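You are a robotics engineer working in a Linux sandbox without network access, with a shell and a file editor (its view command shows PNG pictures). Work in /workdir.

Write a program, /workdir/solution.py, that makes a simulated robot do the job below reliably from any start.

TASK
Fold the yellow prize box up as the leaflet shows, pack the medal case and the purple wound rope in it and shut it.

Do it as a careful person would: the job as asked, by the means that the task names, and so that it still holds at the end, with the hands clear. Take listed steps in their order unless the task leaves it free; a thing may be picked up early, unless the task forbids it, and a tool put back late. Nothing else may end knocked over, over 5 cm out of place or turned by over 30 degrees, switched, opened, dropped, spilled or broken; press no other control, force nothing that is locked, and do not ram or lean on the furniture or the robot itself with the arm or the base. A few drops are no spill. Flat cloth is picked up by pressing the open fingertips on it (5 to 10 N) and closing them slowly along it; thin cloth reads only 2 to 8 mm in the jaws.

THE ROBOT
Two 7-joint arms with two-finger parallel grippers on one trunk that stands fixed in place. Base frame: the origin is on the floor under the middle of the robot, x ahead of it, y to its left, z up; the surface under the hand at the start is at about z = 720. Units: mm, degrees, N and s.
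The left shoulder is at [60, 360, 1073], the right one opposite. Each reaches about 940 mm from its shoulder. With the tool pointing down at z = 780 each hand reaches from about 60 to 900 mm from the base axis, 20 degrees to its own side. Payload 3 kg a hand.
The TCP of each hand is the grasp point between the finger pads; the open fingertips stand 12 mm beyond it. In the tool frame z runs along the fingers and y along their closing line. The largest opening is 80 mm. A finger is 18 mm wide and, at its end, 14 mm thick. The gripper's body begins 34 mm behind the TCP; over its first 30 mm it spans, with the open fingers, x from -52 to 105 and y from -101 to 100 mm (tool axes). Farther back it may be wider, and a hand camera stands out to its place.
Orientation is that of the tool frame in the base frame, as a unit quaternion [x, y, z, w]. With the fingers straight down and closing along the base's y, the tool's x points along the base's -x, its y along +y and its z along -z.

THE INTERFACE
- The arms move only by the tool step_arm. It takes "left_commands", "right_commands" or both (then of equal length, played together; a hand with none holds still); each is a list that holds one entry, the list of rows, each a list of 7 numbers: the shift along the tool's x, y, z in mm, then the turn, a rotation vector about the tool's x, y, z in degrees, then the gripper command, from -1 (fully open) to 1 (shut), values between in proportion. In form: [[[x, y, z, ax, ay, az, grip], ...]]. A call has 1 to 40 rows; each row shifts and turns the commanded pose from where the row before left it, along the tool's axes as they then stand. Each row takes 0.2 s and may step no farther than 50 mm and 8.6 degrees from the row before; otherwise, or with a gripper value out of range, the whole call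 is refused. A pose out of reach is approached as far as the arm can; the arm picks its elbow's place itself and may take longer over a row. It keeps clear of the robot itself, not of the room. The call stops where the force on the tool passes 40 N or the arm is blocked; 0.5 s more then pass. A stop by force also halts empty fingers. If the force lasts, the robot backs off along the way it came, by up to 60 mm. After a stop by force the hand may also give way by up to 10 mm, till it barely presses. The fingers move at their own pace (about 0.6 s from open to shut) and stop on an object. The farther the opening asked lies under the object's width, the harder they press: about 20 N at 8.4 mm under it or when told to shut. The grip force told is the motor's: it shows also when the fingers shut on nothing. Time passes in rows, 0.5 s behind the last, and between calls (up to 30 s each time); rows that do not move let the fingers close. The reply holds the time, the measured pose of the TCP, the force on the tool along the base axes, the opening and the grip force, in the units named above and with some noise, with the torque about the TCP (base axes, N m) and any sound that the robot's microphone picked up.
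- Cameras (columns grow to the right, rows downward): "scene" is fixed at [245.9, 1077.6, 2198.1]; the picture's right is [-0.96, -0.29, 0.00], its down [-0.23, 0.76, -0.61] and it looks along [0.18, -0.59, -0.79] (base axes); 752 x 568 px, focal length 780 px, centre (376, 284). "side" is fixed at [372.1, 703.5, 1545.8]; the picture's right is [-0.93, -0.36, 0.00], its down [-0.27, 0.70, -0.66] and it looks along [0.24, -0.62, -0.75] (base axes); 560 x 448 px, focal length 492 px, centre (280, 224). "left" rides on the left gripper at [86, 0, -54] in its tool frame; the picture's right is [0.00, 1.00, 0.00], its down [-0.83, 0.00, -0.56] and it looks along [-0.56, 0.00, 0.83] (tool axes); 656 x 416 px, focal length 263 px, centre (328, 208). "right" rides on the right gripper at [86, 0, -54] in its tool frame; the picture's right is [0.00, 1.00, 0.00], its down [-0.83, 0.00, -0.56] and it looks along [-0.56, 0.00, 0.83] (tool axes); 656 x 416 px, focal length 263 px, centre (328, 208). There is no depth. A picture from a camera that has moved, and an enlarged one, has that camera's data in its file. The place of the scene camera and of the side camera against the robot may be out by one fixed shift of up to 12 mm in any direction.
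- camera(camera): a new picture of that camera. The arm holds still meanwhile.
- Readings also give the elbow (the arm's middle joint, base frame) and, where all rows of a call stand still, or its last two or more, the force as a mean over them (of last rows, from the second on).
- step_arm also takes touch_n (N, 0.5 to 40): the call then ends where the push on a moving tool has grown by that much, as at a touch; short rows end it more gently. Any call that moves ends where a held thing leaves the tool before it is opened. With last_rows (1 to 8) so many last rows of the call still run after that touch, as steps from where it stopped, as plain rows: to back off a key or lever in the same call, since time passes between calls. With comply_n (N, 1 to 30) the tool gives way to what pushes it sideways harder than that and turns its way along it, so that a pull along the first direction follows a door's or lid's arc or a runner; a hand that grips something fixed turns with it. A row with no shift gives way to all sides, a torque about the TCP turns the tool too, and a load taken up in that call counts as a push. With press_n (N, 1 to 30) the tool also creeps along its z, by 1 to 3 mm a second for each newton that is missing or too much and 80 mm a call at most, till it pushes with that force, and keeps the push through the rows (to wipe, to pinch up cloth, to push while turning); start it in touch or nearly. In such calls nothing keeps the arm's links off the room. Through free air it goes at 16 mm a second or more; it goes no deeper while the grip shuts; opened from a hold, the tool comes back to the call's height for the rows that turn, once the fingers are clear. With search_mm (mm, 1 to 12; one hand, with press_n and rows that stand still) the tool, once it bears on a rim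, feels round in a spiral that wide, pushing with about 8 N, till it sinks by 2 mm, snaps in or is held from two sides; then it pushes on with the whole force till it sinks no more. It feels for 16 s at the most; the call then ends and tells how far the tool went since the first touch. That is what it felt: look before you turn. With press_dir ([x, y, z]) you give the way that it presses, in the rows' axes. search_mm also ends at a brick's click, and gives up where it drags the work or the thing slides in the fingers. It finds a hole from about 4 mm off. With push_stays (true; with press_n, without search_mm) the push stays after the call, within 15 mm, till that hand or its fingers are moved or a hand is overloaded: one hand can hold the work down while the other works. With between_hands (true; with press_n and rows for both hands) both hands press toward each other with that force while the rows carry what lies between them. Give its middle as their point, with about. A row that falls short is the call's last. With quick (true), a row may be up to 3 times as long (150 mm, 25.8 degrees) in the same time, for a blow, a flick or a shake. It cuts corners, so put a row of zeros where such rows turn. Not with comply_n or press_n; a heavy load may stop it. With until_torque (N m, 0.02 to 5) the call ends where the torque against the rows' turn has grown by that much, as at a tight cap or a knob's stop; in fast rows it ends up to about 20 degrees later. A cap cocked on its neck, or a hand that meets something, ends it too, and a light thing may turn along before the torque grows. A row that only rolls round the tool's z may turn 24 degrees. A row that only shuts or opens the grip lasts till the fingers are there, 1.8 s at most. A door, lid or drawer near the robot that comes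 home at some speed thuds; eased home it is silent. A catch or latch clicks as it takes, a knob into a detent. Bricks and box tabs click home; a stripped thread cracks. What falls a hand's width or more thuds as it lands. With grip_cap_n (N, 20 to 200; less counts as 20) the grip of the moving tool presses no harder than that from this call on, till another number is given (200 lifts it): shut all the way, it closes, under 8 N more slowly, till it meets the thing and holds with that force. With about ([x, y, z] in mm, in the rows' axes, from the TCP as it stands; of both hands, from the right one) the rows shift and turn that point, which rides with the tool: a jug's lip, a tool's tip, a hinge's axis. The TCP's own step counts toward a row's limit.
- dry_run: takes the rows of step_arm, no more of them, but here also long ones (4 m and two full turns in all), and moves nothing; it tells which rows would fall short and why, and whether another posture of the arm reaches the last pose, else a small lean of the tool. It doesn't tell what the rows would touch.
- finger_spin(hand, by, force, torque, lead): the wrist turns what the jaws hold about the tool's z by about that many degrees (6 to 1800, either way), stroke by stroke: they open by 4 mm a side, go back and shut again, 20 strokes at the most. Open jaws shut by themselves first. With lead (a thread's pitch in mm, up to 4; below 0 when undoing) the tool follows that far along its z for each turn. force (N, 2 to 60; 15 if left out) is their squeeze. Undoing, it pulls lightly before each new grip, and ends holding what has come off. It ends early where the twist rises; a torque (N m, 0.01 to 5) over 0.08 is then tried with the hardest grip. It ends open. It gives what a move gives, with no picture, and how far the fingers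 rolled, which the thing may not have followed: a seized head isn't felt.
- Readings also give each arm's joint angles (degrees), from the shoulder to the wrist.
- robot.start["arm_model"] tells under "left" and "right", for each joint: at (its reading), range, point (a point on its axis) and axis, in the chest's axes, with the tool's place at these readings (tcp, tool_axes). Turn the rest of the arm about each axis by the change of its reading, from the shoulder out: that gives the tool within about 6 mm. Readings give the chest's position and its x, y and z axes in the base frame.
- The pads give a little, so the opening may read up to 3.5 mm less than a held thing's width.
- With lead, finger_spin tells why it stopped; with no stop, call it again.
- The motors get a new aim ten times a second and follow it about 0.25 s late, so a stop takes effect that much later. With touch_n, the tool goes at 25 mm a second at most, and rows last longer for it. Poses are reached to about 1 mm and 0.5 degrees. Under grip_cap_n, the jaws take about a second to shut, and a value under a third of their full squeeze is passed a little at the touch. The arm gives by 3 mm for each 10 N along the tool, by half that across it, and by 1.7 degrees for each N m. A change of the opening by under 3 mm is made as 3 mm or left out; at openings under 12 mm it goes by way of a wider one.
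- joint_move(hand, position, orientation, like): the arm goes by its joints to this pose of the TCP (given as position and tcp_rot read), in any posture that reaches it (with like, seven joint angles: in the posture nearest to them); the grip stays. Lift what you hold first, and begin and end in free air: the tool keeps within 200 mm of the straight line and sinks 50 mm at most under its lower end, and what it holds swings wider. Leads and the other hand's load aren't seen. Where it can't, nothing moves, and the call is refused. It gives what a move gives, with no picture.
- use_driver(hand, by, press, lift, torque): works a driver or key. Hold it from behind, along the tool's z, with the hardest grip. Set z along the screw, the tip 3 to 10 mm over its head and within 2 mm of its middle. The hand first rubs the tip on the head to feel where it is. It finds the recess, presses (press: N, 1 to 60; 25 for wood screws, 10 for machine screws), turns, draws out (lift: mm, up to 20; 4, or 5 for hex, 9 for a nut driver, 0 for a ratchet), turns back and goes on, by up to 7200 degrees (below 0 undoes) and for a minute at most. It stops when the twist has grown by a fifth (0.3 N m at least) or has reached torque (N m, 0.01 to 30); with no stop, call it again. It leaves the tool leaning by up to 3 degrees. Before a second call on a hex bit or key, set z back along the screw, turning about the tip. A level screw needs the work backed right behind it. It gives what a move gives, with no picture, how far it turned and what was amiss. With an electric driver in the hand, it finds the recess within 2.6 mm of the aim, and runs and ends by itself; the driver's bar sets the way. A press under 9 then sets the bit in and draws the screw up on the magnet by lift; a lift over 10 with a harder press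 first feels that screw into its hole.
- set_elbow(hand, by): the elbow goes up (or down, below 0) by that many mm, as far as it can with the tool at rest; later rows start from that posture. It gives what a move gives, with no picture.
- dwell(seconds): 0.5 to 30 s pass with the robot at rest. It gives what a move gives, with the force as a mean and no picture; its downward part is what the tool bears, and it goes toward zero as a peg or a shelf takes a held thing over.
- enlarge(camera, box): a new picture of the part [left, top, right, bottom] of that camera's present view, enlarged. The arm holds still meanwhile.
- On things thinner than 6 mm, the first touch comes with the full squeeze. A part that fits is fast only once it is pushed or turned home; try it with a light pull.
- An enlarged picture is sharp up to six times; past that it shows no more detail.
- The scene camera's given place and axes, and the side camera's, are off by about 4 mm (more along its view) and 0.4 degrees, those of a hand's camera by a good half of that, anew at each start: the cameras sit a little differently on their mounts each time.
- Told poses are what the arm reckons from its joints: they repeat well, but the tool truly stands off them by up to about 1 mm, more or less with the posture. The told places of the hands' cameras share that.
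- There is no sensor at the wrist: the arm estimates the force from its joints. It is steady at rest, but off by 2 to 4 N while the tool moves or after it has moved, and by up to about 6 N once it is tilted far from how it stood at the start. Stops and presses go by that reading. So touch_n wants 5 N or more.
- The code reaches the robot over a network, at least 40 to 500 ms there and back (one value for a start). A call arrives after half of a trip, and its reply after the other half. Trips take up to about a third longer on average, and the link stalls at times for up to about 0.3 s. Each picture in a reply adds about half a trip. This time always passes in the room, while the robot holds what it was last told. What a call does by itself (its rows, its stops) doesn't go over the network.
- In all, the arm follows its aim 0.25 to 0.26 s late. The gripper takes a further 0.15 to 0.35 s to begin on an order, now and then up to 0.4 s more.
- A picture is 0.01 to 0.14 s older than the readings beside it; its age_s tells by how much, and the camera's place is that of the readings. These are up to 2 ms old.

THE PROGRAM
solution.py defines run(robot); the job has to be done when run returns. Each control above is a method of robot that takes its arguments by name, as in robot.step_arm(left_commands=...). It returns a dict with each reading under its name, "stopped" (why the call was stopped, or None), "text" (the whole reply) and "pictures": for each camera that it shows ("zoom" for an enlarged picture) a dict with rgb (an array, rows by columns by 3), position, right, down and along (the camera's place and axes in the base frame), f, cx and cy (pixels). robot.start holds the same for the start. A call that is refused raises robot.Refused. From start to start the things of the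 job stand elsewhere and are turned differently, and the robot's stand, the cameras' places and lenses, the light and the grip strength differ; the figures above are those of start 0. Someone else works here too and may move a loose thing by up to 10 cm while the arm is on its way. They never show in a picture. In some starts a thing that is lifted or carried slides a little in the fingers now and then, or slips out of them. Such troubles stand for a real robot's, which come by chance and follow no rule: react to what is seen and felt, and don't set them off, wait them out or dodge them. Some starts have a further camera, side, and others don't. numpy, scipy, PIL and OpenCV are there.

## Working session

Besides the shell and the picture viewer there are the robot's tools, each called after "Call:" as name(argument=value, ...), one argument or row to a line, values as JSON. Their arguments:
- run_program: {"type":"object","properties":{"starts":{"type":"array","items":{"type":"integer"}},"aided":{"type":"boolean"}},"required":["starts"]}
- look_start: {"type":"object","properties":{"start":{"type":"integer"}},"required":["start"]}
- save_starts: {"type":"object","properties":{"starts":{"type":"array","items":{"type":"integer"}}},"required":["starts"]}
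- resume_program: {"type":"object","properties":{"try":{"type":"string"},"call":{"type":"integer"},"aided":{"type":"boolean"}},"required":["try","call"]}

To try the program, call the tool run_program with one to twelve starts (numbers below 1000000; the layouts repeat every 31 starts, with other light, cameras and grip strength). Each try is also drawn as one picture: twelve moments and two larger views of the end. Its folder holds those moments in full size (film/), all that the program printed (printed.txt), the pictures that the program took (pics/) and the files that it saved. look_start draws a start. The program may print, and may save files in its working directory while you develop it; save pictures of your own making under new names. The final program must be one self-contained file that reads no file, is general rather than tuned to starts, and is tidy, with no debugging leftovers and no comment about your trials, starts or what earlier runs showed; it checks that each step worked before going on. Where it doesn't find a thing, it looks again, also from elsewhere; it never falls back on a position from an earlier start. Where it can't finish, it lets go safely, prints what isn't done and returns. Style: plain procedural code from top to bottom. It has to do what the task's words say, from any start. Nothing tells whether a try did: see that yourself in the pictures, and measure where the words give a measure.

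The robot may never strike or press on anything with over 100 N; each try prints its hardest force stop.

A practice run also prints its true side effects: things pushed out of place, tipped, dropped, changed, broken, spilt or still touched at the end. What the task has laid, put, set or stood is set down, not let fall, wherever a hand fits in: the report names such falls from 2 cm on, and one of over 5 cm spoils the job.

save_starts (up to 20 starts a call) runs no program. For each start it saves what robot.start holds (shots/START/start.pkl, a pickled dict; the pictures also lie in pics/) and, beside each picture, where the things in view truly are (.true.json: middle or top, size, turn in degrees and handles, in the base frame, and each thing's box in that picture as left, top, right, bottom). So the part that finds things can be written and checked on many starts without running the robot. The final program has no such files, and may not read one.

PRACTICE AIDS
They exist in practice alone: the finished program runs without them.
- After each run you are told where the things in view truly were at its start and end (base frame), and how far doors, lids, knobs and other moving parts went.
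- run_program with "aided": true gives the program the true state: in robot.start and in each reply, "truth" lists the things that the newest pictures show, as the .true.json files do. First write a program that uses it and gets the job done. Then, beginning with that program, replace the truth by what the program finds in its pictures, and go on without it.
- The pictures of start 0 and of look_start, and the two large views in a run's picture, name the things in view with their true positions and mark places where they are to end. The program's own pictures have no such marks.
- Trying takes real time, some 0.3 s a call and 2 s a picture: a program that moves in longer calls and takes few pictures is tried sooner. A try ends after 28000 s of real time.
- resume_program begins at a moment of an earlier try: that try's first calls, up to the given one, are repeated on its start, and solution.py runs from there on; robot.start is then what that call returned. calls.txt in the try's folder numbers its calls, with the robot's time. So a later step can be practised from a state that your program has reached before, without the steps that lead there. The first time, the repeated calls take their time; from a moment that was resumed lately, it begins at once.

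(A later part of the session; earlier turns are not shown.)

Call:
run_program(
  starts=[138,139,140,141,143,144],
  aided=true,
)

```text
start 138: the program ran to its end; ended at 877 s after 429 calls; force stops 2, the hardest at 40 N; side effects: none; picture: runs/112_start138/film.png
truly, at the start (base frame, mm): yellow prize box middle [539.0, 52.0, 721.0], turned -41.0 degrees; medal case middle [529.0, -271.0, 728.0], turned 180.0 degrees; yellow prize box inside top [542.0, 55.0, 723.0], turned -41.0 degrees; purple wound rope middle [644.0, 375.0, 736.0], turned -88.0 degrees; yellow prize box left lid wing middle [568.0, 262.0, 721.0], turned to 0.0 degrees (shut 90.0, open 0.0); yellow prize box right front ear middle [575.0, -96.0, 721.0], turned to -0.0 degrees (shut 90.0, open 0.0); yellow prize box left back ear middle [504.0, 200.0, 721.0], turned to 0.0 degrees (shut 90.0, open 0.0); yellow prize box tuck flap middle [711.0, 247.0, 721.0], turned to -0.0 degrees (shut 90.0, open 0.0); yellow prize box lid middle [656.0, 185.0, 721.0], turned to -0.0 degrees (shut 90.0, open 0.0); yellow prize box right outer wall middle [642.0, -38.0, 721.0], turned to -0.0 degrees (shut 90.0, open 0.0); yellow prize box right wall top middle [670.0, -63.0, 721.0], turned to 0.0 degrees (shut 90.0, open 0.0); yellow prize box right inner wall middle [697.0, -87.0, 721.0], turned to 0.0 degrees (shut 90.0, open 0.0); yellow prize box front wall middle [481.0, -15.0, 721.0], turned to 0.0 degrees (shut 90.0, open 0.0); yellow prize box back wall middle [598.0, 119.0, 721.0], turned to -0.0 degrees (shut 90.0, open 0.0); yellow prize box left wall top middle [409.0, 167.0, 721.0], turned to -0.0 degrees (shut 90.0, open 0.0); yellow prize box left inner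 wall middle [382.0, 191.0, 721.0], turned to -0.0 degrees (shut 90.0, open 0.0)
truly, at the end (base frame, mm): yellow prize box middle [538.0, 41.0, 721.0], turned -91.0 degrees; medal case middle [530.0, 43.0, 731.0], turned -91.0 degrees; yellow prize box inside top [542.0, 41.0, 723.0], turned -91.0 degrees; purple wound rope middle [538.0, 48.0, 756.0], turned -1.0 degrees; yellow prize box right wall top middle [536.0, -59.0, 788.0], turned to 91.1 degrees (shut 90.0, open 0.0); yellow prize box left wall top middle [540.0, 142.0, 788.0], turned to 92.5 degrees (shut 90.0, open 0.0); yellow prize box right front ear middle [505.0, -58.0, 754.0], turned to 89.7 degrees (shut 90.0, open 0.0); yellow prize box right outer wall middle [536.0, -62.0, 755.0], turned to 89.6 degrees (shut 90.0, open 0.0); yellow prize box left outer wall middle [540.0, 145.0, 755.0], turned to 89.6 degrees (shut 90.0, open 0.0); yellow prize box right lid wing middle [538.0, -47.0, 762.0], turned to 97.4 degrees (shut 90.0, open 0.0); yellow prize box left lid wing middle [541.0, 132.0, 761.0], turned to 94.3 degrees (shut 90.0, open 0.0); yellow prize box right inner wall middle [536.0, -55.0, 755.0], turned to 88.3 degrees (shut 90.0, open 0.0); yellow prize box left inner wall middle [540.0, 138.0, 755.0], turned to 86.9 degrees (shut 90.0, open 0.0); yellow prize box right back ear middle [566.0, -59.0, 753.0], turned to 89.5 degrees (shut 90.0, open 0.0); yellow prize box left back ear middle [570.0, 141.0, 753.0], turned to 89.5 degrees (shut 90.0, open 0.0); yellow prize box lid middle [539.0, 41.0, 786.0], turned to 91.5 degrees (shut 90.0, open 0.0)
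truly, parts that move: yellow prize box left lid wing turns from 90 (shut) to 0 (open) degrees: 0 at the start, -1.4 to 165.7 on the way, 94.3 at the end; yellow prize box right front ear turns from 90 (shut) to 0 (open) degrees: -0 at the start, -40.5 to 160.4 on the way, 89.7 at the end; yellow prize box left back ear turns from 90 (shut) to 0 (open) degrees: 0 at the start, 0 to 156.8 on the way, 89.5 at the end; yellow prize box tuck flap turns from 90 (shut) to 0 (open) degrees: -0 at the start, -0 to 111.5 on the way, 88.1 at the end; yellow prize box lid turns from 90 (shut) to 0 (open) degrees: -0 at the start, -2.2 to 91.5 on the way, 91.5 at the end; yellow prize box right outer wall turns from 90 (shut) to 0 (open) degrees: -0 at the start, -0 to 90.4 on the way, 89.6 at the end; yellow prize box right wall top turns from 90 (shut) to 0 (open) degrees: 0 at the start, -0.1 to 96.1 on the way, 91.1 at the end; yellow prize box right inner wall turns from 90 (shut) to 0 (open) degrees: 0 at the start, 0 to 114.7 on the way, 88.3 at the end

start 139: the program ran to its end; ended at 964 s after 450 calls; force stops 3, the hardest at 40 N; side effects: none; picture: runs/112_start139/film.png
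truly, at the start (base frame, mm): yellow prize box middle [460.0, -30.0, 721.0], turned -72.0 degrees; medal case middle [626.0, -230.0, 728.0], turned 151.0 degrees; yellow prize box inside top [464.0, -29.0, 723.0], turned -72.0 degrees; purple wound rope middle [554.0, 301.0, 736.0], turned 87.0 degrees; yellow prize box left lid wing middle [591.0, 136.0, 721.0], turned to 0.0 degrees (shut 90.0, open 0.0); yellow prize box left back ear middle [504.0, 116.0, 721.0], turned to 0.0 degrees (shut 90.0, open 0.0); yellow prize box right inner wall middle [526.0, -229.0, 721.0], turned to 0.0 degrees (shut 90.0, open 0.0); yellow prize box right wall top middle [515.0, -195.0, 721.0], turned to 0.0 degrees (shut 90.0, open 0.0); yellow prize box left inner wall middle [394.0, 170.0, 721.0], turned to 0.0 degrees (shut 90.0, open 0.0); yellow prize box left wall top middle [406.0, 135.0, 721.0], turned to 0.0 degrees (shut 90.0, open 0.0); yellow prize box right outer wall middle [503.0, -160.0, 721.0], turned to -0.0 degrees (shut 90.0, open 0.0); yellow prize box left outer wall middle [417.0, 100.0, 721.0], turned to -0.0 degrees (shut 90.0, open 0.0); yellow prize box right front ear middle [416.0, -176.0, 721.0], turned to -0.0 degrees (shut 90.0, open 0.0); yellow prize box lid middle [628.0, 26.0, 721.0], turned to -0.0 degrees (shut 90.0, open 0.0); yellow prize box tuck flap middle [707.0, 52.0, 721.0], turned to -0.0 degrees (shut 90.0, open 0.0); yellow prize box right back ear middle [583.0, -121.0, 721.0], turned to 0.0 degrees (shut 90.0, open 0.0)
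truly, at the end (base frame, mm): yellow prize box middle [538.0, 43.0, 721.0], turned -91.0 degrees; medal case middle [530.0, 44.0, 731.0], turned 90.0 degrees; yellow prize box inside top [542.0, 43.0, 723.0], turned -91.0 degrees; purple wound rope middle [537.0, 50.0, 756.0], turned -1.0 degrees; yellow prize box left wall top middle [539.0, 144.0, 788.0], turned to 92.7 degrees (shut 90.0, open 0.0); yellow prize box right wall top middle [537.0, -57.0, 788.0], turned to 93.0 degrees (shut 90.0, open 0.0); yellow prize box left front ear middle [508.0, 144.0, 754.0], turned to 89.5 degrees (shut 90.0, open 0.0); yellow prize box left outer wall middle [539.0, 147.0, 755.0], turned to 89.6 degrees (shut 90.0, open 0.0); yellow prize box right front ear middle [506.0, -56.0, 754.0], turned to 89.7 degrees (shut 90.0, open 0.0); yellow prize box right outer wall middle [537.0, -60.0, 755.0], turned to 89.6 degrees (shut 90.0, open 0.0); yellow prize box left lid wing middle [540.0, 132.0, 762.0], turned to 97.0 degrees (shut 90.0, open 0.0); yellow prize box right lid wing middle [539.0, -46.0, 762.0], turned to 96.6 degrees (shut 90.0, open 0.0); yellow prize box left inner wall middle [539.0, 140.0, 755.0], turned to 86.6 degrees (shut 90.0, open 0.0); yellow prize box right inner wall middle [537.0, -53.0, 755.0], turned to 86.3 degrees (shut 90.0, open 0.0); yellow prize box left back ear middle [569.0, 143.0, 753.0], turned to 89.5 degrees (shut 90.0, open 0.0); yellow prize box right back ear middle [567.0, -57.0, 753.0], turned to 89.5 degrees (shut 90.0, open 0.0)
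truly, parts that move: yellow prize box left lid wing turns from 90 (shut) to 0 (open) degrees: 0 at the start, -1.6 to 170.3 on the way, 97 at the end; yellow prize box left back ear turns from 90 (shut) to 0 (open) degrees: 0 at the start, 0 to 157.8 on the way, 89.5 at the end; yellow prize box right inner wall turns from 90 (shut) to 0 (open) degrees: 0 at the start, -0.1 to 113.7 on the way, 86.3 at the end; yellow prize box right wall top turns from 90 (shut) to 0 (open) degrees: 0 at the start, 0 to 96.9 on the way, 93 at the end; yellow prize box left inner wall turns from 90 (shut) to 0 (open) degrees: 0 at the start, -0.1 to 112.4 on the way, 86.6 at the end; yellow prize box left wall top turns from 90 (shut) to 0 (open) degrees: 0 at the start, -0.1 to 98 on the way, 92.7 at the end; yellow prize box right outer wall turns from 90 (shut) to 0 (open) degrees: -0 at the start, -0 to 90.4 on the way, 89.6 at the end; yellow prize box left outer wall turns from 90 (shut) to 0 (open) degrees: -0 at the start, -0.2 to 90.4 on the way, 89.6 at the end

start 140: the program ran to its end; ended at 960 s after 431 calls; force stops 1, the hardest at 40 N; side effects: none; picture: runs/112_start140/film.png
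truly, at the start (base frame, mm): yellow prize box middle [458.0, 89.0, 721.0], turned -67.0 degrees; medal case middle [501.0, -324.0, 728.0], turned -176.0 degrees; yellow prize box inside top [462.0, 91.0, 723.0], turned -67.0 degrees; purple wound rope middle [430.0, 401.0, 736.0], turned -81.0 degrees; yellow prize box left back ear middle [491.0, 238.0, 721.0], turned to 0.0 degrees (shut 90.0, open 0.0); yellow prize box left wall top middle [391.0, 250.0, 721.0], turned to 0.0 degrees (shut 90.0, open 0.0); yellow prize box left inner wall middle [377.0, 283.0, 721.0], turned to 0.0 degrees (shut 90.0, open 0.0); yellow prize box left outer wall middle [406.0, 216.0, 721.0], turned to -0.0 degrees (shut 90.0, open 0.0); yellow prize box left lid wing middle [576.0, 265.0, 721.0], turned to 0.0 degrees (shut 90.0, open 0.0); yellow prize box right inner wall middle [539.0, -105.0, 721.0], turned to 0.0 degrees (shut 90.0, open 0.0); yellow prize box left front ear middle [329.0, 171.0, 721.0], turned to -0.0 degrees (shut 90.0, open 0.0); yellow prize box right wall top middle [525.0, -71.0, 721.0], turned to 0.0 degrees (shut 90.0, open 0.0); yellow prize box back wall middle [540.0, 124.0, 721.0], turned to -0.0 degrees (shut 90.0, open 0.0); yellow prize box right outer wall middle [511.0, -37.0, 721.0], turned to -0.0 degrees (shut 90.0, open 0.0); yellow prize box lid middle [621.0, 157.0, 721.0], turned to -0.0 degrees (shut 90.0, open 0.0); yellow prize box right back ear middle [587.0, 8.0, 721.0], turned to 0.0 degrees (shut 90.0, open 0.0)
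truly, at the end (base frame, mm): yellow prize box middle [538.0, 42.0, 721.0], turned -90.0 degrees; medal case middle [531.0, 42.0, 731.0], turned -90.0 degrees; yellow prize box inside top [542.0, 42.0, 723.0], turned -90.0 degrees; purple wound rope middle [536.0, 36.0, 756.0], turned 179.0 degrees; yellow prize box left wall top middle [538.0, 142.0, 788.0], turned to 91.6 degrees (shut 90.0, open 0.0); yellow prize box right wall top middle [538.0, -58.0, 788.0], turned to 92.9 degrees (shut 90.0, open 0.0); yellow prize box left front ear middle [507.0, 142.0, 754.0], turned to 89.5 degrees (shut 90.0, open 0.0); yellow prize box left outer wall middle [538.0, 146.0, 755.0], turned to 89.6 degrees (shut 90.0, open 0.0); yellow prize box right front ear middle [506.0, -58.0, 754.0], turned to 89.8 degrees (shut 90.0, open 0.0); yellow prize box right outer wall middle [538.0, -61.0, 755.0], turned to 89.6 degrees (shut 90.0, open 0.0); yellow prize box left lid wing middle [540.0, 131.0, 762.0], turned to 96.9 degrees (shut 90.0, open 0.0); yellow prize box left inner wall middle [538.0, 138.0, 755.0], turned to 87.7 degrees (shut 90.0, open 0.0); yellow prize box right lid wing middle [539.0, -47.0, 762.0], turned to 96.0 degrees (shut 90.0, open 0.0); yellow prize box right inner wall middle [538.0, -54.0, 755.0], turned to 86.5 degrees (shut 90.0, open 0.0); yellow prize box left back ear middle [568.0, 142.0, 753.0], turned to 89.5 degrees (shut 90.0, open 0.0); yellow prize box right back ear middle [568.0, -58.0, 753.0], turned to 89.5 degrees (shut 90.0, open 0.0)
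truly, parts that move: yellow prize box left back ear turns from 90 (shut) to 0 (open) degrees: 0 at the start, 0 to 157 on the way, 89.5 at the end; yellow prize box left wall top turns from 90 (shut) to 0 (open) degrees: 0 at the start, 0 to 98.2 on the way, 91.6 at the end; yellow prize box left inner wall turns from 90 (shut) to 0 (open) degrees: 0 at the start, 0 to 119.3 on the way, 87.7 at the end; yellow prize box left outer wall turns from 90 (shut) to 0 (open) degrees: -0 at the start, -0 to 90.4 on the way, 89.6 at the end; yellow prize box left lid wing turns from 90 (shut) to 0 (open) degrees: 0 at the start, -1.8 to 170.1 on the way, 96.9 at the end; yellow prize box right inner wall turns from 90 (shut) to 0 (open) degrees: 0 at the start, -0.2 to 118.4 on the way, 86.5 at the end; yellow prize box left front ear turns from 90 (shut) to 0 (open) degrees: -0 at the start, -43.9 to 159.6 on the way, 89.5 at the end; yellow prize box right wall top turns from 90 (shut) to 0 (open) degrees: 0 at the start, -0.2 to 97.8 on the way, 92.9 at the end

start 141: the program ran to its end; ended at 868 s after 420 calls; force stops 0; side effects: none; picture: runs/112_start141/film.png
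truly, at the start (base frame, mm): yellow prize box middle [582.0, -93.0, 721.0], turned 40.0 degrees; medal case middle [620.0, -389.0, 728.0], turned -14.0 degrees; yellow prize box inside top [580.0, -89.0, 723.0], turned 40.0 degrees; purple wound rope middle [528.0, 368.0, 736.0], turned -43.0 degrees; yellow prize box left front ear middle [544.0, -240.0, 721.0], turned to -0.0 degrees (shut 90.0, open 0.0); yellow prize box right lid wing middle [558.0, 118.0, 721.0], turned to 0.0 degrees (shut 90.0, open 0.0); yellow prize box tuck flap middle [415.0, 106.0, 721.0], turned to -0.0 degrees (shut 90.0, open 0.0); yellow prize box left wall top middle [449.0, -205.0, 721.0], turned to -0.0 degrees (shut 90.0, open 0.0); yellow prize box left inner wall middle [422.0, -228.0, 721.0], turned to -0.0 degrees (shut 90.0, open 0.0); yellow prize box left outer wall middle [478.0, -181.0, 721.0], turned to -0.0 degrees (shut 90.0, open 0.0); yellow prize box lid middle [469.0, 42.0, 721.0], turned to -0.0 degrees (shut 90.0, open 0.0); yellow prize box front wall middle [640.0, -160.0, 721.0], turned to 0.0 degrees (shut 90.0, open 0.0); yellow prize box right back ear middle [621.0, 55.0, 721.0], turned to 0.0 degrees (shut 90.0, open 0.0); yellow prize box back wall middle [525.0, -24.0, 721.0], turned to -0.0 degrees (shut 90.0, open 0.0); yellow prize box left back ear middle [431.0, -106.0, 721.0], turned to 0.0 degrees (shut 90.0, open 0.0); yellow prize box left lid wing middle [379.0, -33.0, 721.0], turned to 0.0 degrees (shut 90.0, open 0.0)
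truly, at the end (base frame, mm): yellow prize box middle [538.0, 44.0, 721.0], turned -88.0 degrees; medal case middle [531.0, 43.0, 731.0], turned -88.0 degrees; yellow prize box inside top [542.0, 44.0, 723.0], turned -88.0 degrees; purple wound rope middle [537.0, 49.0, 756.0], turned 2.0 degrees; yellow prize box left wall top middle [534.0, 144.0, 788.0], turned to 91.8 degrees (shut 90.0, open 0.0); yellow prize box right wall top middle [541.0, -56.0, 788.0], turned to 92.9 degrees (shut 90.0, open 0.0); yellow prize box left front ear middle [503.0, 143.0, 754.0], turned to 89.5 degrees (shut 90.0, open 0.0); yellow prize box left outer wall middle [534.0, 148.0, 755.0], turned to 89.6 degrees (shut 90.0, open 0.0); yellow prize box right front ear middle [510.0, -57.0, 754.0], turned to 89.6 degrees (shut 90.0, open 0.0); yellow prize box right outer wall middle [541.0, -59.0, 755.0], turned to 89.6 degrees (shut 90.0, open 0.0); yellow prize box left lid wing middle [536.0, 134.0, 761.0], turned to 94.4 degrees (shut 90.0, open 0.0); yellow prize box right lid wing middle [542.0, -45.0, 762.0], turned to 95.5 degrees (shut 90.0, open 0.0); yellow prize box left inner wall middle [535.0, 141.0, 755.0], turned to 87.5 degrees (shut 90.0, open 0.0); yellow prize box right inner wall middle [541.0, -52.0, 755.0], turned to 86.5 degrees (shut 90.0, open 0.0); yellow prize box left back ear middle [565.0, 145.0, 753.0], turned to 89.5 degrees (shut 90.0, open 0.0); yellow prize box right back ear middle [571.0, -55.0, 753.0], turned to 89.5 degrees (shut 90.0, open 0.0)
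truly, parts that move: yellow prize box left front ear turns from 90 (shut) to 0 (open) degrees: -0 at the start, -41.6 to 158.3 on the way, 89.5 at the end; yellow prize box right lid wing turns from 90 (shut) to 0 (open) degrees: 0 at the start, 0 to 167.8 on the way, 95.5 at the end; yellow prize box tuck flap turns from 90 (shut) to 0 (open) degrees: -0 at the start, -0 to 113.3 on the way, 88.1 at the end; yellow prize box left wall top turns from 90 (shut) to 0 (open) degrees: -0 at the start, -0 to 98.1 on the way, 91.8 at the end; yellow prize box left inner wall turns from 90 (shut) to 0 (open) degrees: -0 at the start, -0 to 113.8 on the way, 87.5 at the end; yellow prize box left outer wall turns from 90 (shut) to 0 (open) degrees: -0 at the start, -0 to 90.4 on the way, 89.6 at the end; yellow prize box lid turns from 90 (shut) to 0 (open) degrees: -0 at the start, -2.8 to 91.5 on the way, 91.5 at the end; yellow prize box front wall turns from 90 (shut) to 0 (open) degrees: 0 at the start, 0 to 150.3 on the way, 89.3 at the end

start 143: the program ran to its end; ended at 854 s after 420 calls; force stops 1, the hardest at 40 N; side effects: none; picture: runs/112_start143/film.png
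truly, at the start (base frame, mm): yellow prize box middle [469.0, 46.0, 721.0], turned -71.0 degrees; medal case middle [408.0, -274.0, 728.0], turned 41.0 degrees; yellow prize box inside top [472.0, 48.0, 723.0], turned -71.0 degrees; purple wound rope middle [485.0, 413.0, 736.0], turned -113.0 degrees; yellow prize box left back ear middle [512.0, 192.0, 721.0], turned to 0.0 degrees (shut 90.0, open 0.0); yellow prize box left inner wall middle [402.0, 246.0, 721.0], turned to 0.0 degrees (shut 90.0, open 0.0); yellow prize box left wall top middle [413.0, 211.0, 721.0], turned to 0.0 degrees (shut 90.0, open 0.0); yellow prize box left outer wall middle [425.0, 176.0, 721.0], turned to -0.0 degrees (shut 90.0, open 0.0); yellow prize box right inner wall middle [535.0, -153.0, 721.0], turned to 0.0 degrees (shut 90.0, open 0.0); yellow prize box left lid wing middle [599.0, 213.0, 721.0], turned to 0.0 degrees (shut 90.0, open 0.0); yellow prize box right wall top middle [524.0, -118.0, 721.0], turned to 0.0 degrees (shut 90.0, open 0.0); yellow prize box right outer wall middle [512.0, -83.0, 721.0], turned to -0.0 degrees (shut 90.0, open 0.0); yellow prize box right back ear middle [591.0, -44.0, 721.0], turned to 0.0 degrees (shut 90.0, open 0.0); leaflet middle [877.0, -202.0, 853.0], turned -90.0 degrees; yellow prize box left front ear middle [346.0, 137.0, 721.0], turned to -0.0 degrees (shut 90.0, open 0.0); yellow prize box back wall middle [553.0, 75.0, 721.0], turned to -0.0 degrees (shut 90.0, open 0.0)
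truly, at the end (base frame, mm): yellow prize box middle [539.0, 43.0, 721.0], turned -90.0 degrees; medal case middle [532.0, 43.0, 731.0], turned 89.0 degrees; yellow prize box inside top [543.0, 43.0, 723.0], turned -90.0 degrees; purple wound rope middle [539.0, 36.0, 756.0], turned 179.0 degrees; yellow prize box left wall top middle [539.0, 143.0, 788.0], turned to 92.3 degrees (shut 90.0, open 0.0); yellow prize box right wall top middle [538.0, -57.0, 788.0], turned to 92.8 degrees (shut 90.0, open 0.0); yellow prize box right front ear middle [507.0, -57.0, 754.0], turned to 89.6 degrees (shut 90.0, open 0.0); yellow prize box right outer wall middle [538.0, -61.0, 755.0], turned to 89.6 degrees (shut 90.0, open 0.0); yellow prize box left front ear middle [508.0, 143.0, 754.0], turned to 89.5 degrees (shut 90.0, open 0.0); yellow prize box left outer wall middle [539.0, 146.0, 755.0], turned to 89.6 degrees (shut 90.0, open 0.0); yellow prize box left lid wing middle [541.0, 133.0, 762.0], turned to 95.0 degrees (shut 90.0, open 0.0); yellow prize box right lid wing middle [540.0, -47.0, 762.0], turned to 95.7 degrees (shut 90.0, open 0.0); yellow prize box right inner wall middle [538.0, -54.0, 755.0], turned to 86.6 degrees (shut 90.0, open 0.0); yellow prize box left inner wall middle [539.0, 139.0, 755.0], turned to 87.1 degrees (shut 90.0, open 0.0); yellow prize box right back ear middle [568.0, -57.0, 753.0], turned to 89.5 degrees (shut 90.0, open 0.0); yellow prize box left back ear middle [570.0, 143.0, 753.0], turned to 89.5 degrees (shut 90.0, open 0.0)
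truly, parts that move: yellow prize box left back ear turns from 90 (shut) to 0 (open) degrees: 0 at the start, 0 to 157.6 on the way, 89.5 at the end; yellow prize box left inner wall turns from 90 (shut) to 0 (open) degrees: 0 at the start, -0.1 to 111.8 on the way, 87.1 at the end; yellow prize box left wall top turns from 90 (shut) to 0 (open) degrees: 0 at the start, 0 to 98 on the way, 92.3 at the end; yellow prize box left outer wall turns from 90 (shut) to 0 (open) degrees: -0 at the start, -0 to 90.4 on the way, 89.6 at the end; yellow prize box right inner wall turns from 90 (shut) to 0 (open) degrees: 0 at the start, -0.1 to 114.4 on the way, 86.6 at the end; yellow prize box left lid wing turns from 90 (shut) to 0 (open) degrees: 0 at the start, -1.5 to 167.3 on the way, 95 at the end; yellow prize box right wall top turns from 90 (shut) to 0 (open) degrees: 0 at the start, -0.1 to 96 on the way, 92.8 at the end; yellow prize box right outer wall turns from 90 (shut) to 0 (open) degrees: -0 at the start, -0 to 90.4 on the way, 89.6 at the end

start 144: the program ran to its end; ended at 986 s after 434 calls; force stops 3, the hardest at 40 N; side effects: none; picture: runs/112_start144/film.png
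truly, at the start (base frame, mm): yellow prize box middle [574.0, 53.0, 721.0], turned -70.0 degrees; medal case middle [539.0, -226.0, 728.0], turned -126.0 degrees; yellow prize box inside top [578.0, 54.0, 723.0], turned -70.0 degrees; purple wound rope middle [617.0, 331.0, 736.0], turned 41.0 degrees; yellow prize box right inner wall middle [646.0, -145.0, 721.0], turned to 0.0 degrees (shut 90.0, open 0.0); yellow prize box right wall top middle [633.0, -111.0, 721.0], turned to 0.0 degrees (shut 90.0, open 0.0); yellow prize box left inner wall middle [503.0, 250.0, 721.0], turned to 0.0 degrees (shut 90.0, open 0.0); yellow prize box left wall top middle [515.0, 216.0, 721.0], turned to 0.0 degrees (shut 90.0, open 0.0); yellow prize box left outer wall middle [528.0, 182.0, 721.0], turned to -0.0 degrees (shut 90.0, open 0.0); yellow prize box right outer wall middle [621.0, -76.0, 721.0], turned to -0.0 degrees (shut 90.0, open 0.0); yellow prize box right front ear middle [534.0, -94.0, 721.0], turned to -0.0 degrees (shut 90.0, open 0.0); yellow prize box left back ear middle [614.0, 200.0, 721.0], turned to 0.0 degrees (shut 90.0, open 0.0); yellow prize box left front ear middle [449.0, 140.0, 721.0], turned to -0.0 degrees (shut 90.0, open 0.0); yellow prize box right back ear middle [699.0, -35.0, 721.0], turned to 0.0 degrees (shut 90.0, open 0.0); yellow prize box left lid wing middle [700.0, 222.0, 721.0], turned to 0.0 degrees (shut 90.0, open 0.0); yellow prize box back wall middle [658.0, 83.0, 721.0], turned to -0.0 degrees (shut 90.0, open 0.0)
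truly, at the end (base frame, mm): yellow prize box middle [539.0, 45.0, 721.0], turned -89.0 degrees; medal case middle [530.0, 44.0, 731.0], turned -90.0 degrees; yellow prize box inside top [543.0, 45.0, 723.0], turned -89.0 degrees; purple wound rope middle [539.0, 40.0, 756.0], turned -179.0 degrees; yellow prize box right wall top middle [540.0, -56.0, 788.0], turned to 92.2 degrees (shut 90.0, open 0.0); yellow prize box left wall top middle [538.0, 145.0, 788.0], turned to 92.0 degrees (shut 90.0, open 0.0); yellow prize box right front ear middle [508.0, -56.0, 754.0], turned to 89.7 degrees (shut 90.0, open 0.0); yellow prize box right outer wall middle [540.0, -59.0, 755.0], turned to 89.6 degrees (shut 90.0, open 0.0); yellow prize box left outer wall middle [538.0, 148.0, 755.0], turned to 89.6 degrees (shut 90.0, open 0.0); yellow prize box left front ear middle [507.0, 144.0, 754.0], turned to 89.5 degrees (shut 90.0, open 0.0); yellow prize box right lid wing middle [541.0, -45.0, 762.0], turned to 96.2 degrees (shut 90.0, open 0.0); yellow prize box left lid wing middle [539.0, 134.0, 762.0], turned to 95.6 degrees (shut 90.0, open 0.0); yellow prize box right inner wall middle [540.0, -52.0, 755.0], turned to 87.1 degrees (shut 90.0, open 0.0); yellow prize box left inner wall middle [538.0, 141.0, 755.0], turned to 87.4 degrees (shut 90.0, open 0.0); yellow prize box left back ear middle [568.0, 145.0, 753.0], turned to 89.5 degrees (shut 90.0, open 0.0); yellow prize box lid middle [539.0, 45.0, 786.0], turned to 91.4 degrees (shut 90.0, open 0.0)
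truly, parts that move: yellow prize box right inner wall turns from 90 (shut) to 0 (open) degrees: 0 at the start, -0.1 to 118.7 on the way, 87.1 at the end; yellow prize box right wall top turns from 90 (shut) to 0 (open) degrees: 0 at the start, -0.1 to 97.1 on the way, 92.2 at the end; yellow prize box left inner wall turns from 90 (shut) to 0 (open) degrees: 0 at the start, 0 to 119.2 on the way, 87.4 at the end; yellow prize box left wall top turns from 90 (shut) to 0 (open) degrees: 0 at the start, 0 to 98 on the way, 92 at the end; yellow prize box left outer wall turns from 90 (shut) to 0 (open) degrees: -0 at the start, -0 to 90.4 on the way, 89.6 at the end; yellow prize box right outer wall turns from 90 (shut) to 0 (open) degrees: -0 at the start, -0 to 90.4 on the way, 89.6 at the end; yellow prize box right front ear turns from 90 (shut) to 0 (open) degrees: -0 at the start, -39 to 161.4 on the way, 89.7 at the end; yellow prize box left back ear turns from 90 (shut) to 0 (open) degrees: 0 at the start, 0 to 156.5 on the way, 89.5 at the end
```

```bash
cd /workdir; ./an runs/112_*
```

```text
== runs/112_start138
  19    27    MISS make_room/park/grip_across a finger came down on the medal case l[-189.9  112.3  319.6] q[-22 -24  34 143  15  59 -59] r[ 204.7 -24
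 359   736    >> fold_wing stopped in row 9 (right hand): the held thing left the tool; the commanded pose is now the measured one
 366   747 d33 fold_wing (537,42,-92) bw90 l3 rlwg107 0.91 err(0.0,1.1,-0.2) rlwg!98
 379   775 d34 fold_wing (538,42,-91) bw89 l1 llwg93 0.92 err(0.0,1.0,0.1) rlwg!98
 394   805 d35 crease_tuck_flap (538,42,-91) bw88 l3 tf44 0.92 err(-0.3,1.1,-0.1) rlwg!98
 411   843 d36 shut_lid (539,43,-91) bw91 l85 tf91 0.99 err(0.7,1.3,-0.0) rlwg!97
 420   860 d37 shut_lid (539,43,-91) bw91 l86 0.99 err(0.8,1.3,0.0) rlwg!97
 429   877 d38 shut_lid (539,43,-91) bw91 l90 0.99 err(1.0,1.4,-0.1) rlwg!97
 429   877 END
   i12 mr1 sb4 41 rfw2 cb1 fbe4 ffe2 csf2 rbw1 bsw2 hrw1 p2 fw2 ctf1 sl3 | edge 348.0 | bw85 | medal True [ 0.1 -8.9 11. ] -90 0 | purpl True [-5. 0.6 36. ] 0 0 |  bw91 l90 0.99 err(1.0,1.4,-0.1) rlwg!97
== runs/112_start139
 150   290 d15 raise_front_wall (474,17,-2) fw87 lfe-20 rfe-27 0.92 err(-0.7,-0.1,-0.1) rfe!-21
 162   318 d16 carry_blank (439,45,-90) fw87 0.96 err(-0.1,-0.4,-0.1) rfe!-21
 177   347 d17 fold_back_ear (439,48,-90) rbe19 0.96 err(-0.0,-0.5,-0.2) rfe!-21
 190   381 d18 fold_back_ear (439,48,-90) rbe91 0.94 err(0.1,-0.3,-0.1) rfe!-21
 205   411 d19 fold_back_ear (440,46,-90) lbe19 0.94 err(-0.1,-0.4,-0.1) rfe!-21
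 218   445 d20 fold_back_ear (440,46,-90) lbe93 0.94 err(0.1,-0.4,-0.1) rfe!-21
 450   963 END
   i10 mr2 sb5 43 rfw4 cb1 fbe4 ffe2 csf2 rbw1 bsw2 hrw1 p2 fw2 ctf1 sl2 | edge 348.0 | bw85 | medal True [-0.6 -7.8 11. ] -89 0 | purpl True [-6.5 -0.9 36. ] 0 0 |  bw91 l91 1.0 err(0.7,-0.2,-0.0)
== runs/112_start140
  15    19 d0 first_look/share_out_items/note_item purpl [430. 395.] 20 err[ 4.4 -5.7] 10.6 z736.0 tilt0
  20    34    MISS make_room/park/grip_across/shut_on the medal case is not in the jaws l[-198.1   26.7  320.3] q[-19 -38  30 153  20  63 -65] r[ 396.
 431   960 END
   i12 mr1 sb4 rfw3 41 cb1 fbe4 ffe2 csf2 rbw1 bsw2 hrw1 p2 fw2 ctf1 sl2 | edge 298.0 | bw86 | medal True [-0.7 -6.4 11. ] -90 0 | purpl True [ 5. -1.2 36. ] -1 0 |  bw91 l95 0.99 err(1.8,-1.1,-0.2)
== runs/112_start141
 255   517 d22 raise_back_wall (451,46,-89) bw86 0.92 err(-0.6,-0.2,0.3) lbe!90
 285   584 d24 hold_right_wall (540,43,-89) bw86 low24 0.98 err(-0.3,-0.3,-0.0) lbe!90
 420   868 END
   i9 mr2 sb3 rfw3 cb2 fbe4 ffe2 csf2 rbw1 bsw2 hrw1 p2 fw2 ctf1 sl2 | edge 398.0 | bw86 | medal True [-0.5 -6.6 11. ] -90 0 | purpl True [-5.3 -0.2 36. ] 0 0 |  bw91 l92 1.0 err(0.8,-1.1,-0.1)
== runs/112_start143
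 201   396 d18 fold_front_ear (440,45,-89) fw86 rfe85 0.96 err(-0.2,-0.4,-0.2) rfe!93
 214   426 d19 fold_front_ear (440,44,-91) fw85 lfe103 0.97 err(-0.4,-0.1,-0.2) lfe!93 rfe!93
 229   457 d20 crease_side_flap (442,45,-90) fw85 row26 0.96 err(-0.0,-0.6,-0.2) lfe!93 rfe!93
 244   488 d21 crease_side_flap (443,45,-91) fw85 low25 0.96 err(0.0,-0.3,-0.1) lfe!93 rfe!93
 255   517 d22 raise_back_wall (442,44,-91) bw85 0.91 err(-0.4,-0.6,-0.2) lfe!93 rfe!93
 279   569 d23 build_side_wall (439,40,-91) bw86 0.97 err(-0.5,0.2,-0.2) lfe!92
 285   583 d24 hold_right_wall (541,41,-91) bw86 low22 0.94 err(-0.2,-1.0,-0.3) lfe!92
 420   854 END
   i10 mr1 41 sb4 rfw3 cb1 fbe4 ffe2 csf2 rbw1 bsw2 hrw1 p2 fw2 ctf1 sl2 | edge 298.0 | bw85 | medal True [-0.8 -6.7 11. ] 90 0 | purpl True [ 6.2 0.7 36. ] 0 0 |  bw91 l90 0.98 err(0.7,-0.0,-0.3)
== runs/112_start144
 434   985 END
   i10 mr1 sb5 43 rfw3 cb1 fbe4 ffe2 csf2 rbw1 bsw2 hrw1 p2 fw2 ctf1 sl2 | edge 350.0 | bw85 | medal True [ 0.7 -8.5 11. ] 90 0 | purpl True [ 4.7 0.5 36. ] 1 0 |  bw91 l93 1.0 err(0.7,0.9,-0.1)
```

```bash
cd /workdir; ls pics dev | head -40; ls runs | head -8; ls runs/001*/pics runs/002*/pics 2>/dev/null | head -30
```

```text
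dev:
chk.py
e1.py
e10.py
e11.py
e12.py
e13.py
e14.py
e15.py
e16.py
e17.py
e18.py
e19.py
e2.py
e20.py
e21.py
e22.py
e23.py
e24.py
e25.py
e26.py
e27.py
e28.py
e29.py
e3.py
e30.py
e31.py
e32.py
e33.py
e34.py
e35.py
e36.py
e4.py
e5.py
e6.py
e7.py
e8.py
e9.py
lib0.py
lib1.py
003_start1
004_start11
005_start12
006_start18
007_start18
008_start18
009_start18
010_start18
```

```bash
cd /workdir; ls pics; ls runs/003_start1/pics runs/004_start11/pics runs/005_start12/pics | head -40; ls -la /tmp/*.png | head -20
```

```text
a.png
hand.png
leaf.png
m0.png
m1.png
m2.png
mo.png
rect.png
t0.png
t1.png
runs/003_start1/pics:
000_left.json
000_left.png
000_right.json
000_right.png
000_scene.json
000_scene.png
000_side.json
000_side.png
001_zoom.json
001_zoom.png
002_zoom.json
002_zoom.png
003_zoom.json
003_zoom.png
004_zoom.json
004_zoom.png
005_zoom.json
005_zoom.png
006_zoom.json
006_zoom.png
007_zoom.json
007_zoom.png
008_zoom.json
008_zoom.png

runs/004_start11/pics:
000_left.json
000_left.png
000_right.json
000_right.png
000_scene.json
000_scene.png
000_side.json
000_side.png
006_scene.json
006_scene.png
007_right.json
007_right.png
008_left.json
-rw-r--r-- 1 agent agent 2669189 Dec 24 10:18 /tmp/o.png
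-rw-r--r-- 1 agent agent 1539488 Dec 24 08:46 /tmp/o2.png
-rw-r--r-- 1 agent agent 3716884 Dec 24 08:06 /tmp/s1.png
-rw-r--r-- 1 agent agent 3634906 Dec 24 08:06 /tmp/s2.png
-rw-r--r-- 1 agent agent 2353538 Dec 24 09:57 /tmp/sheet.png
```

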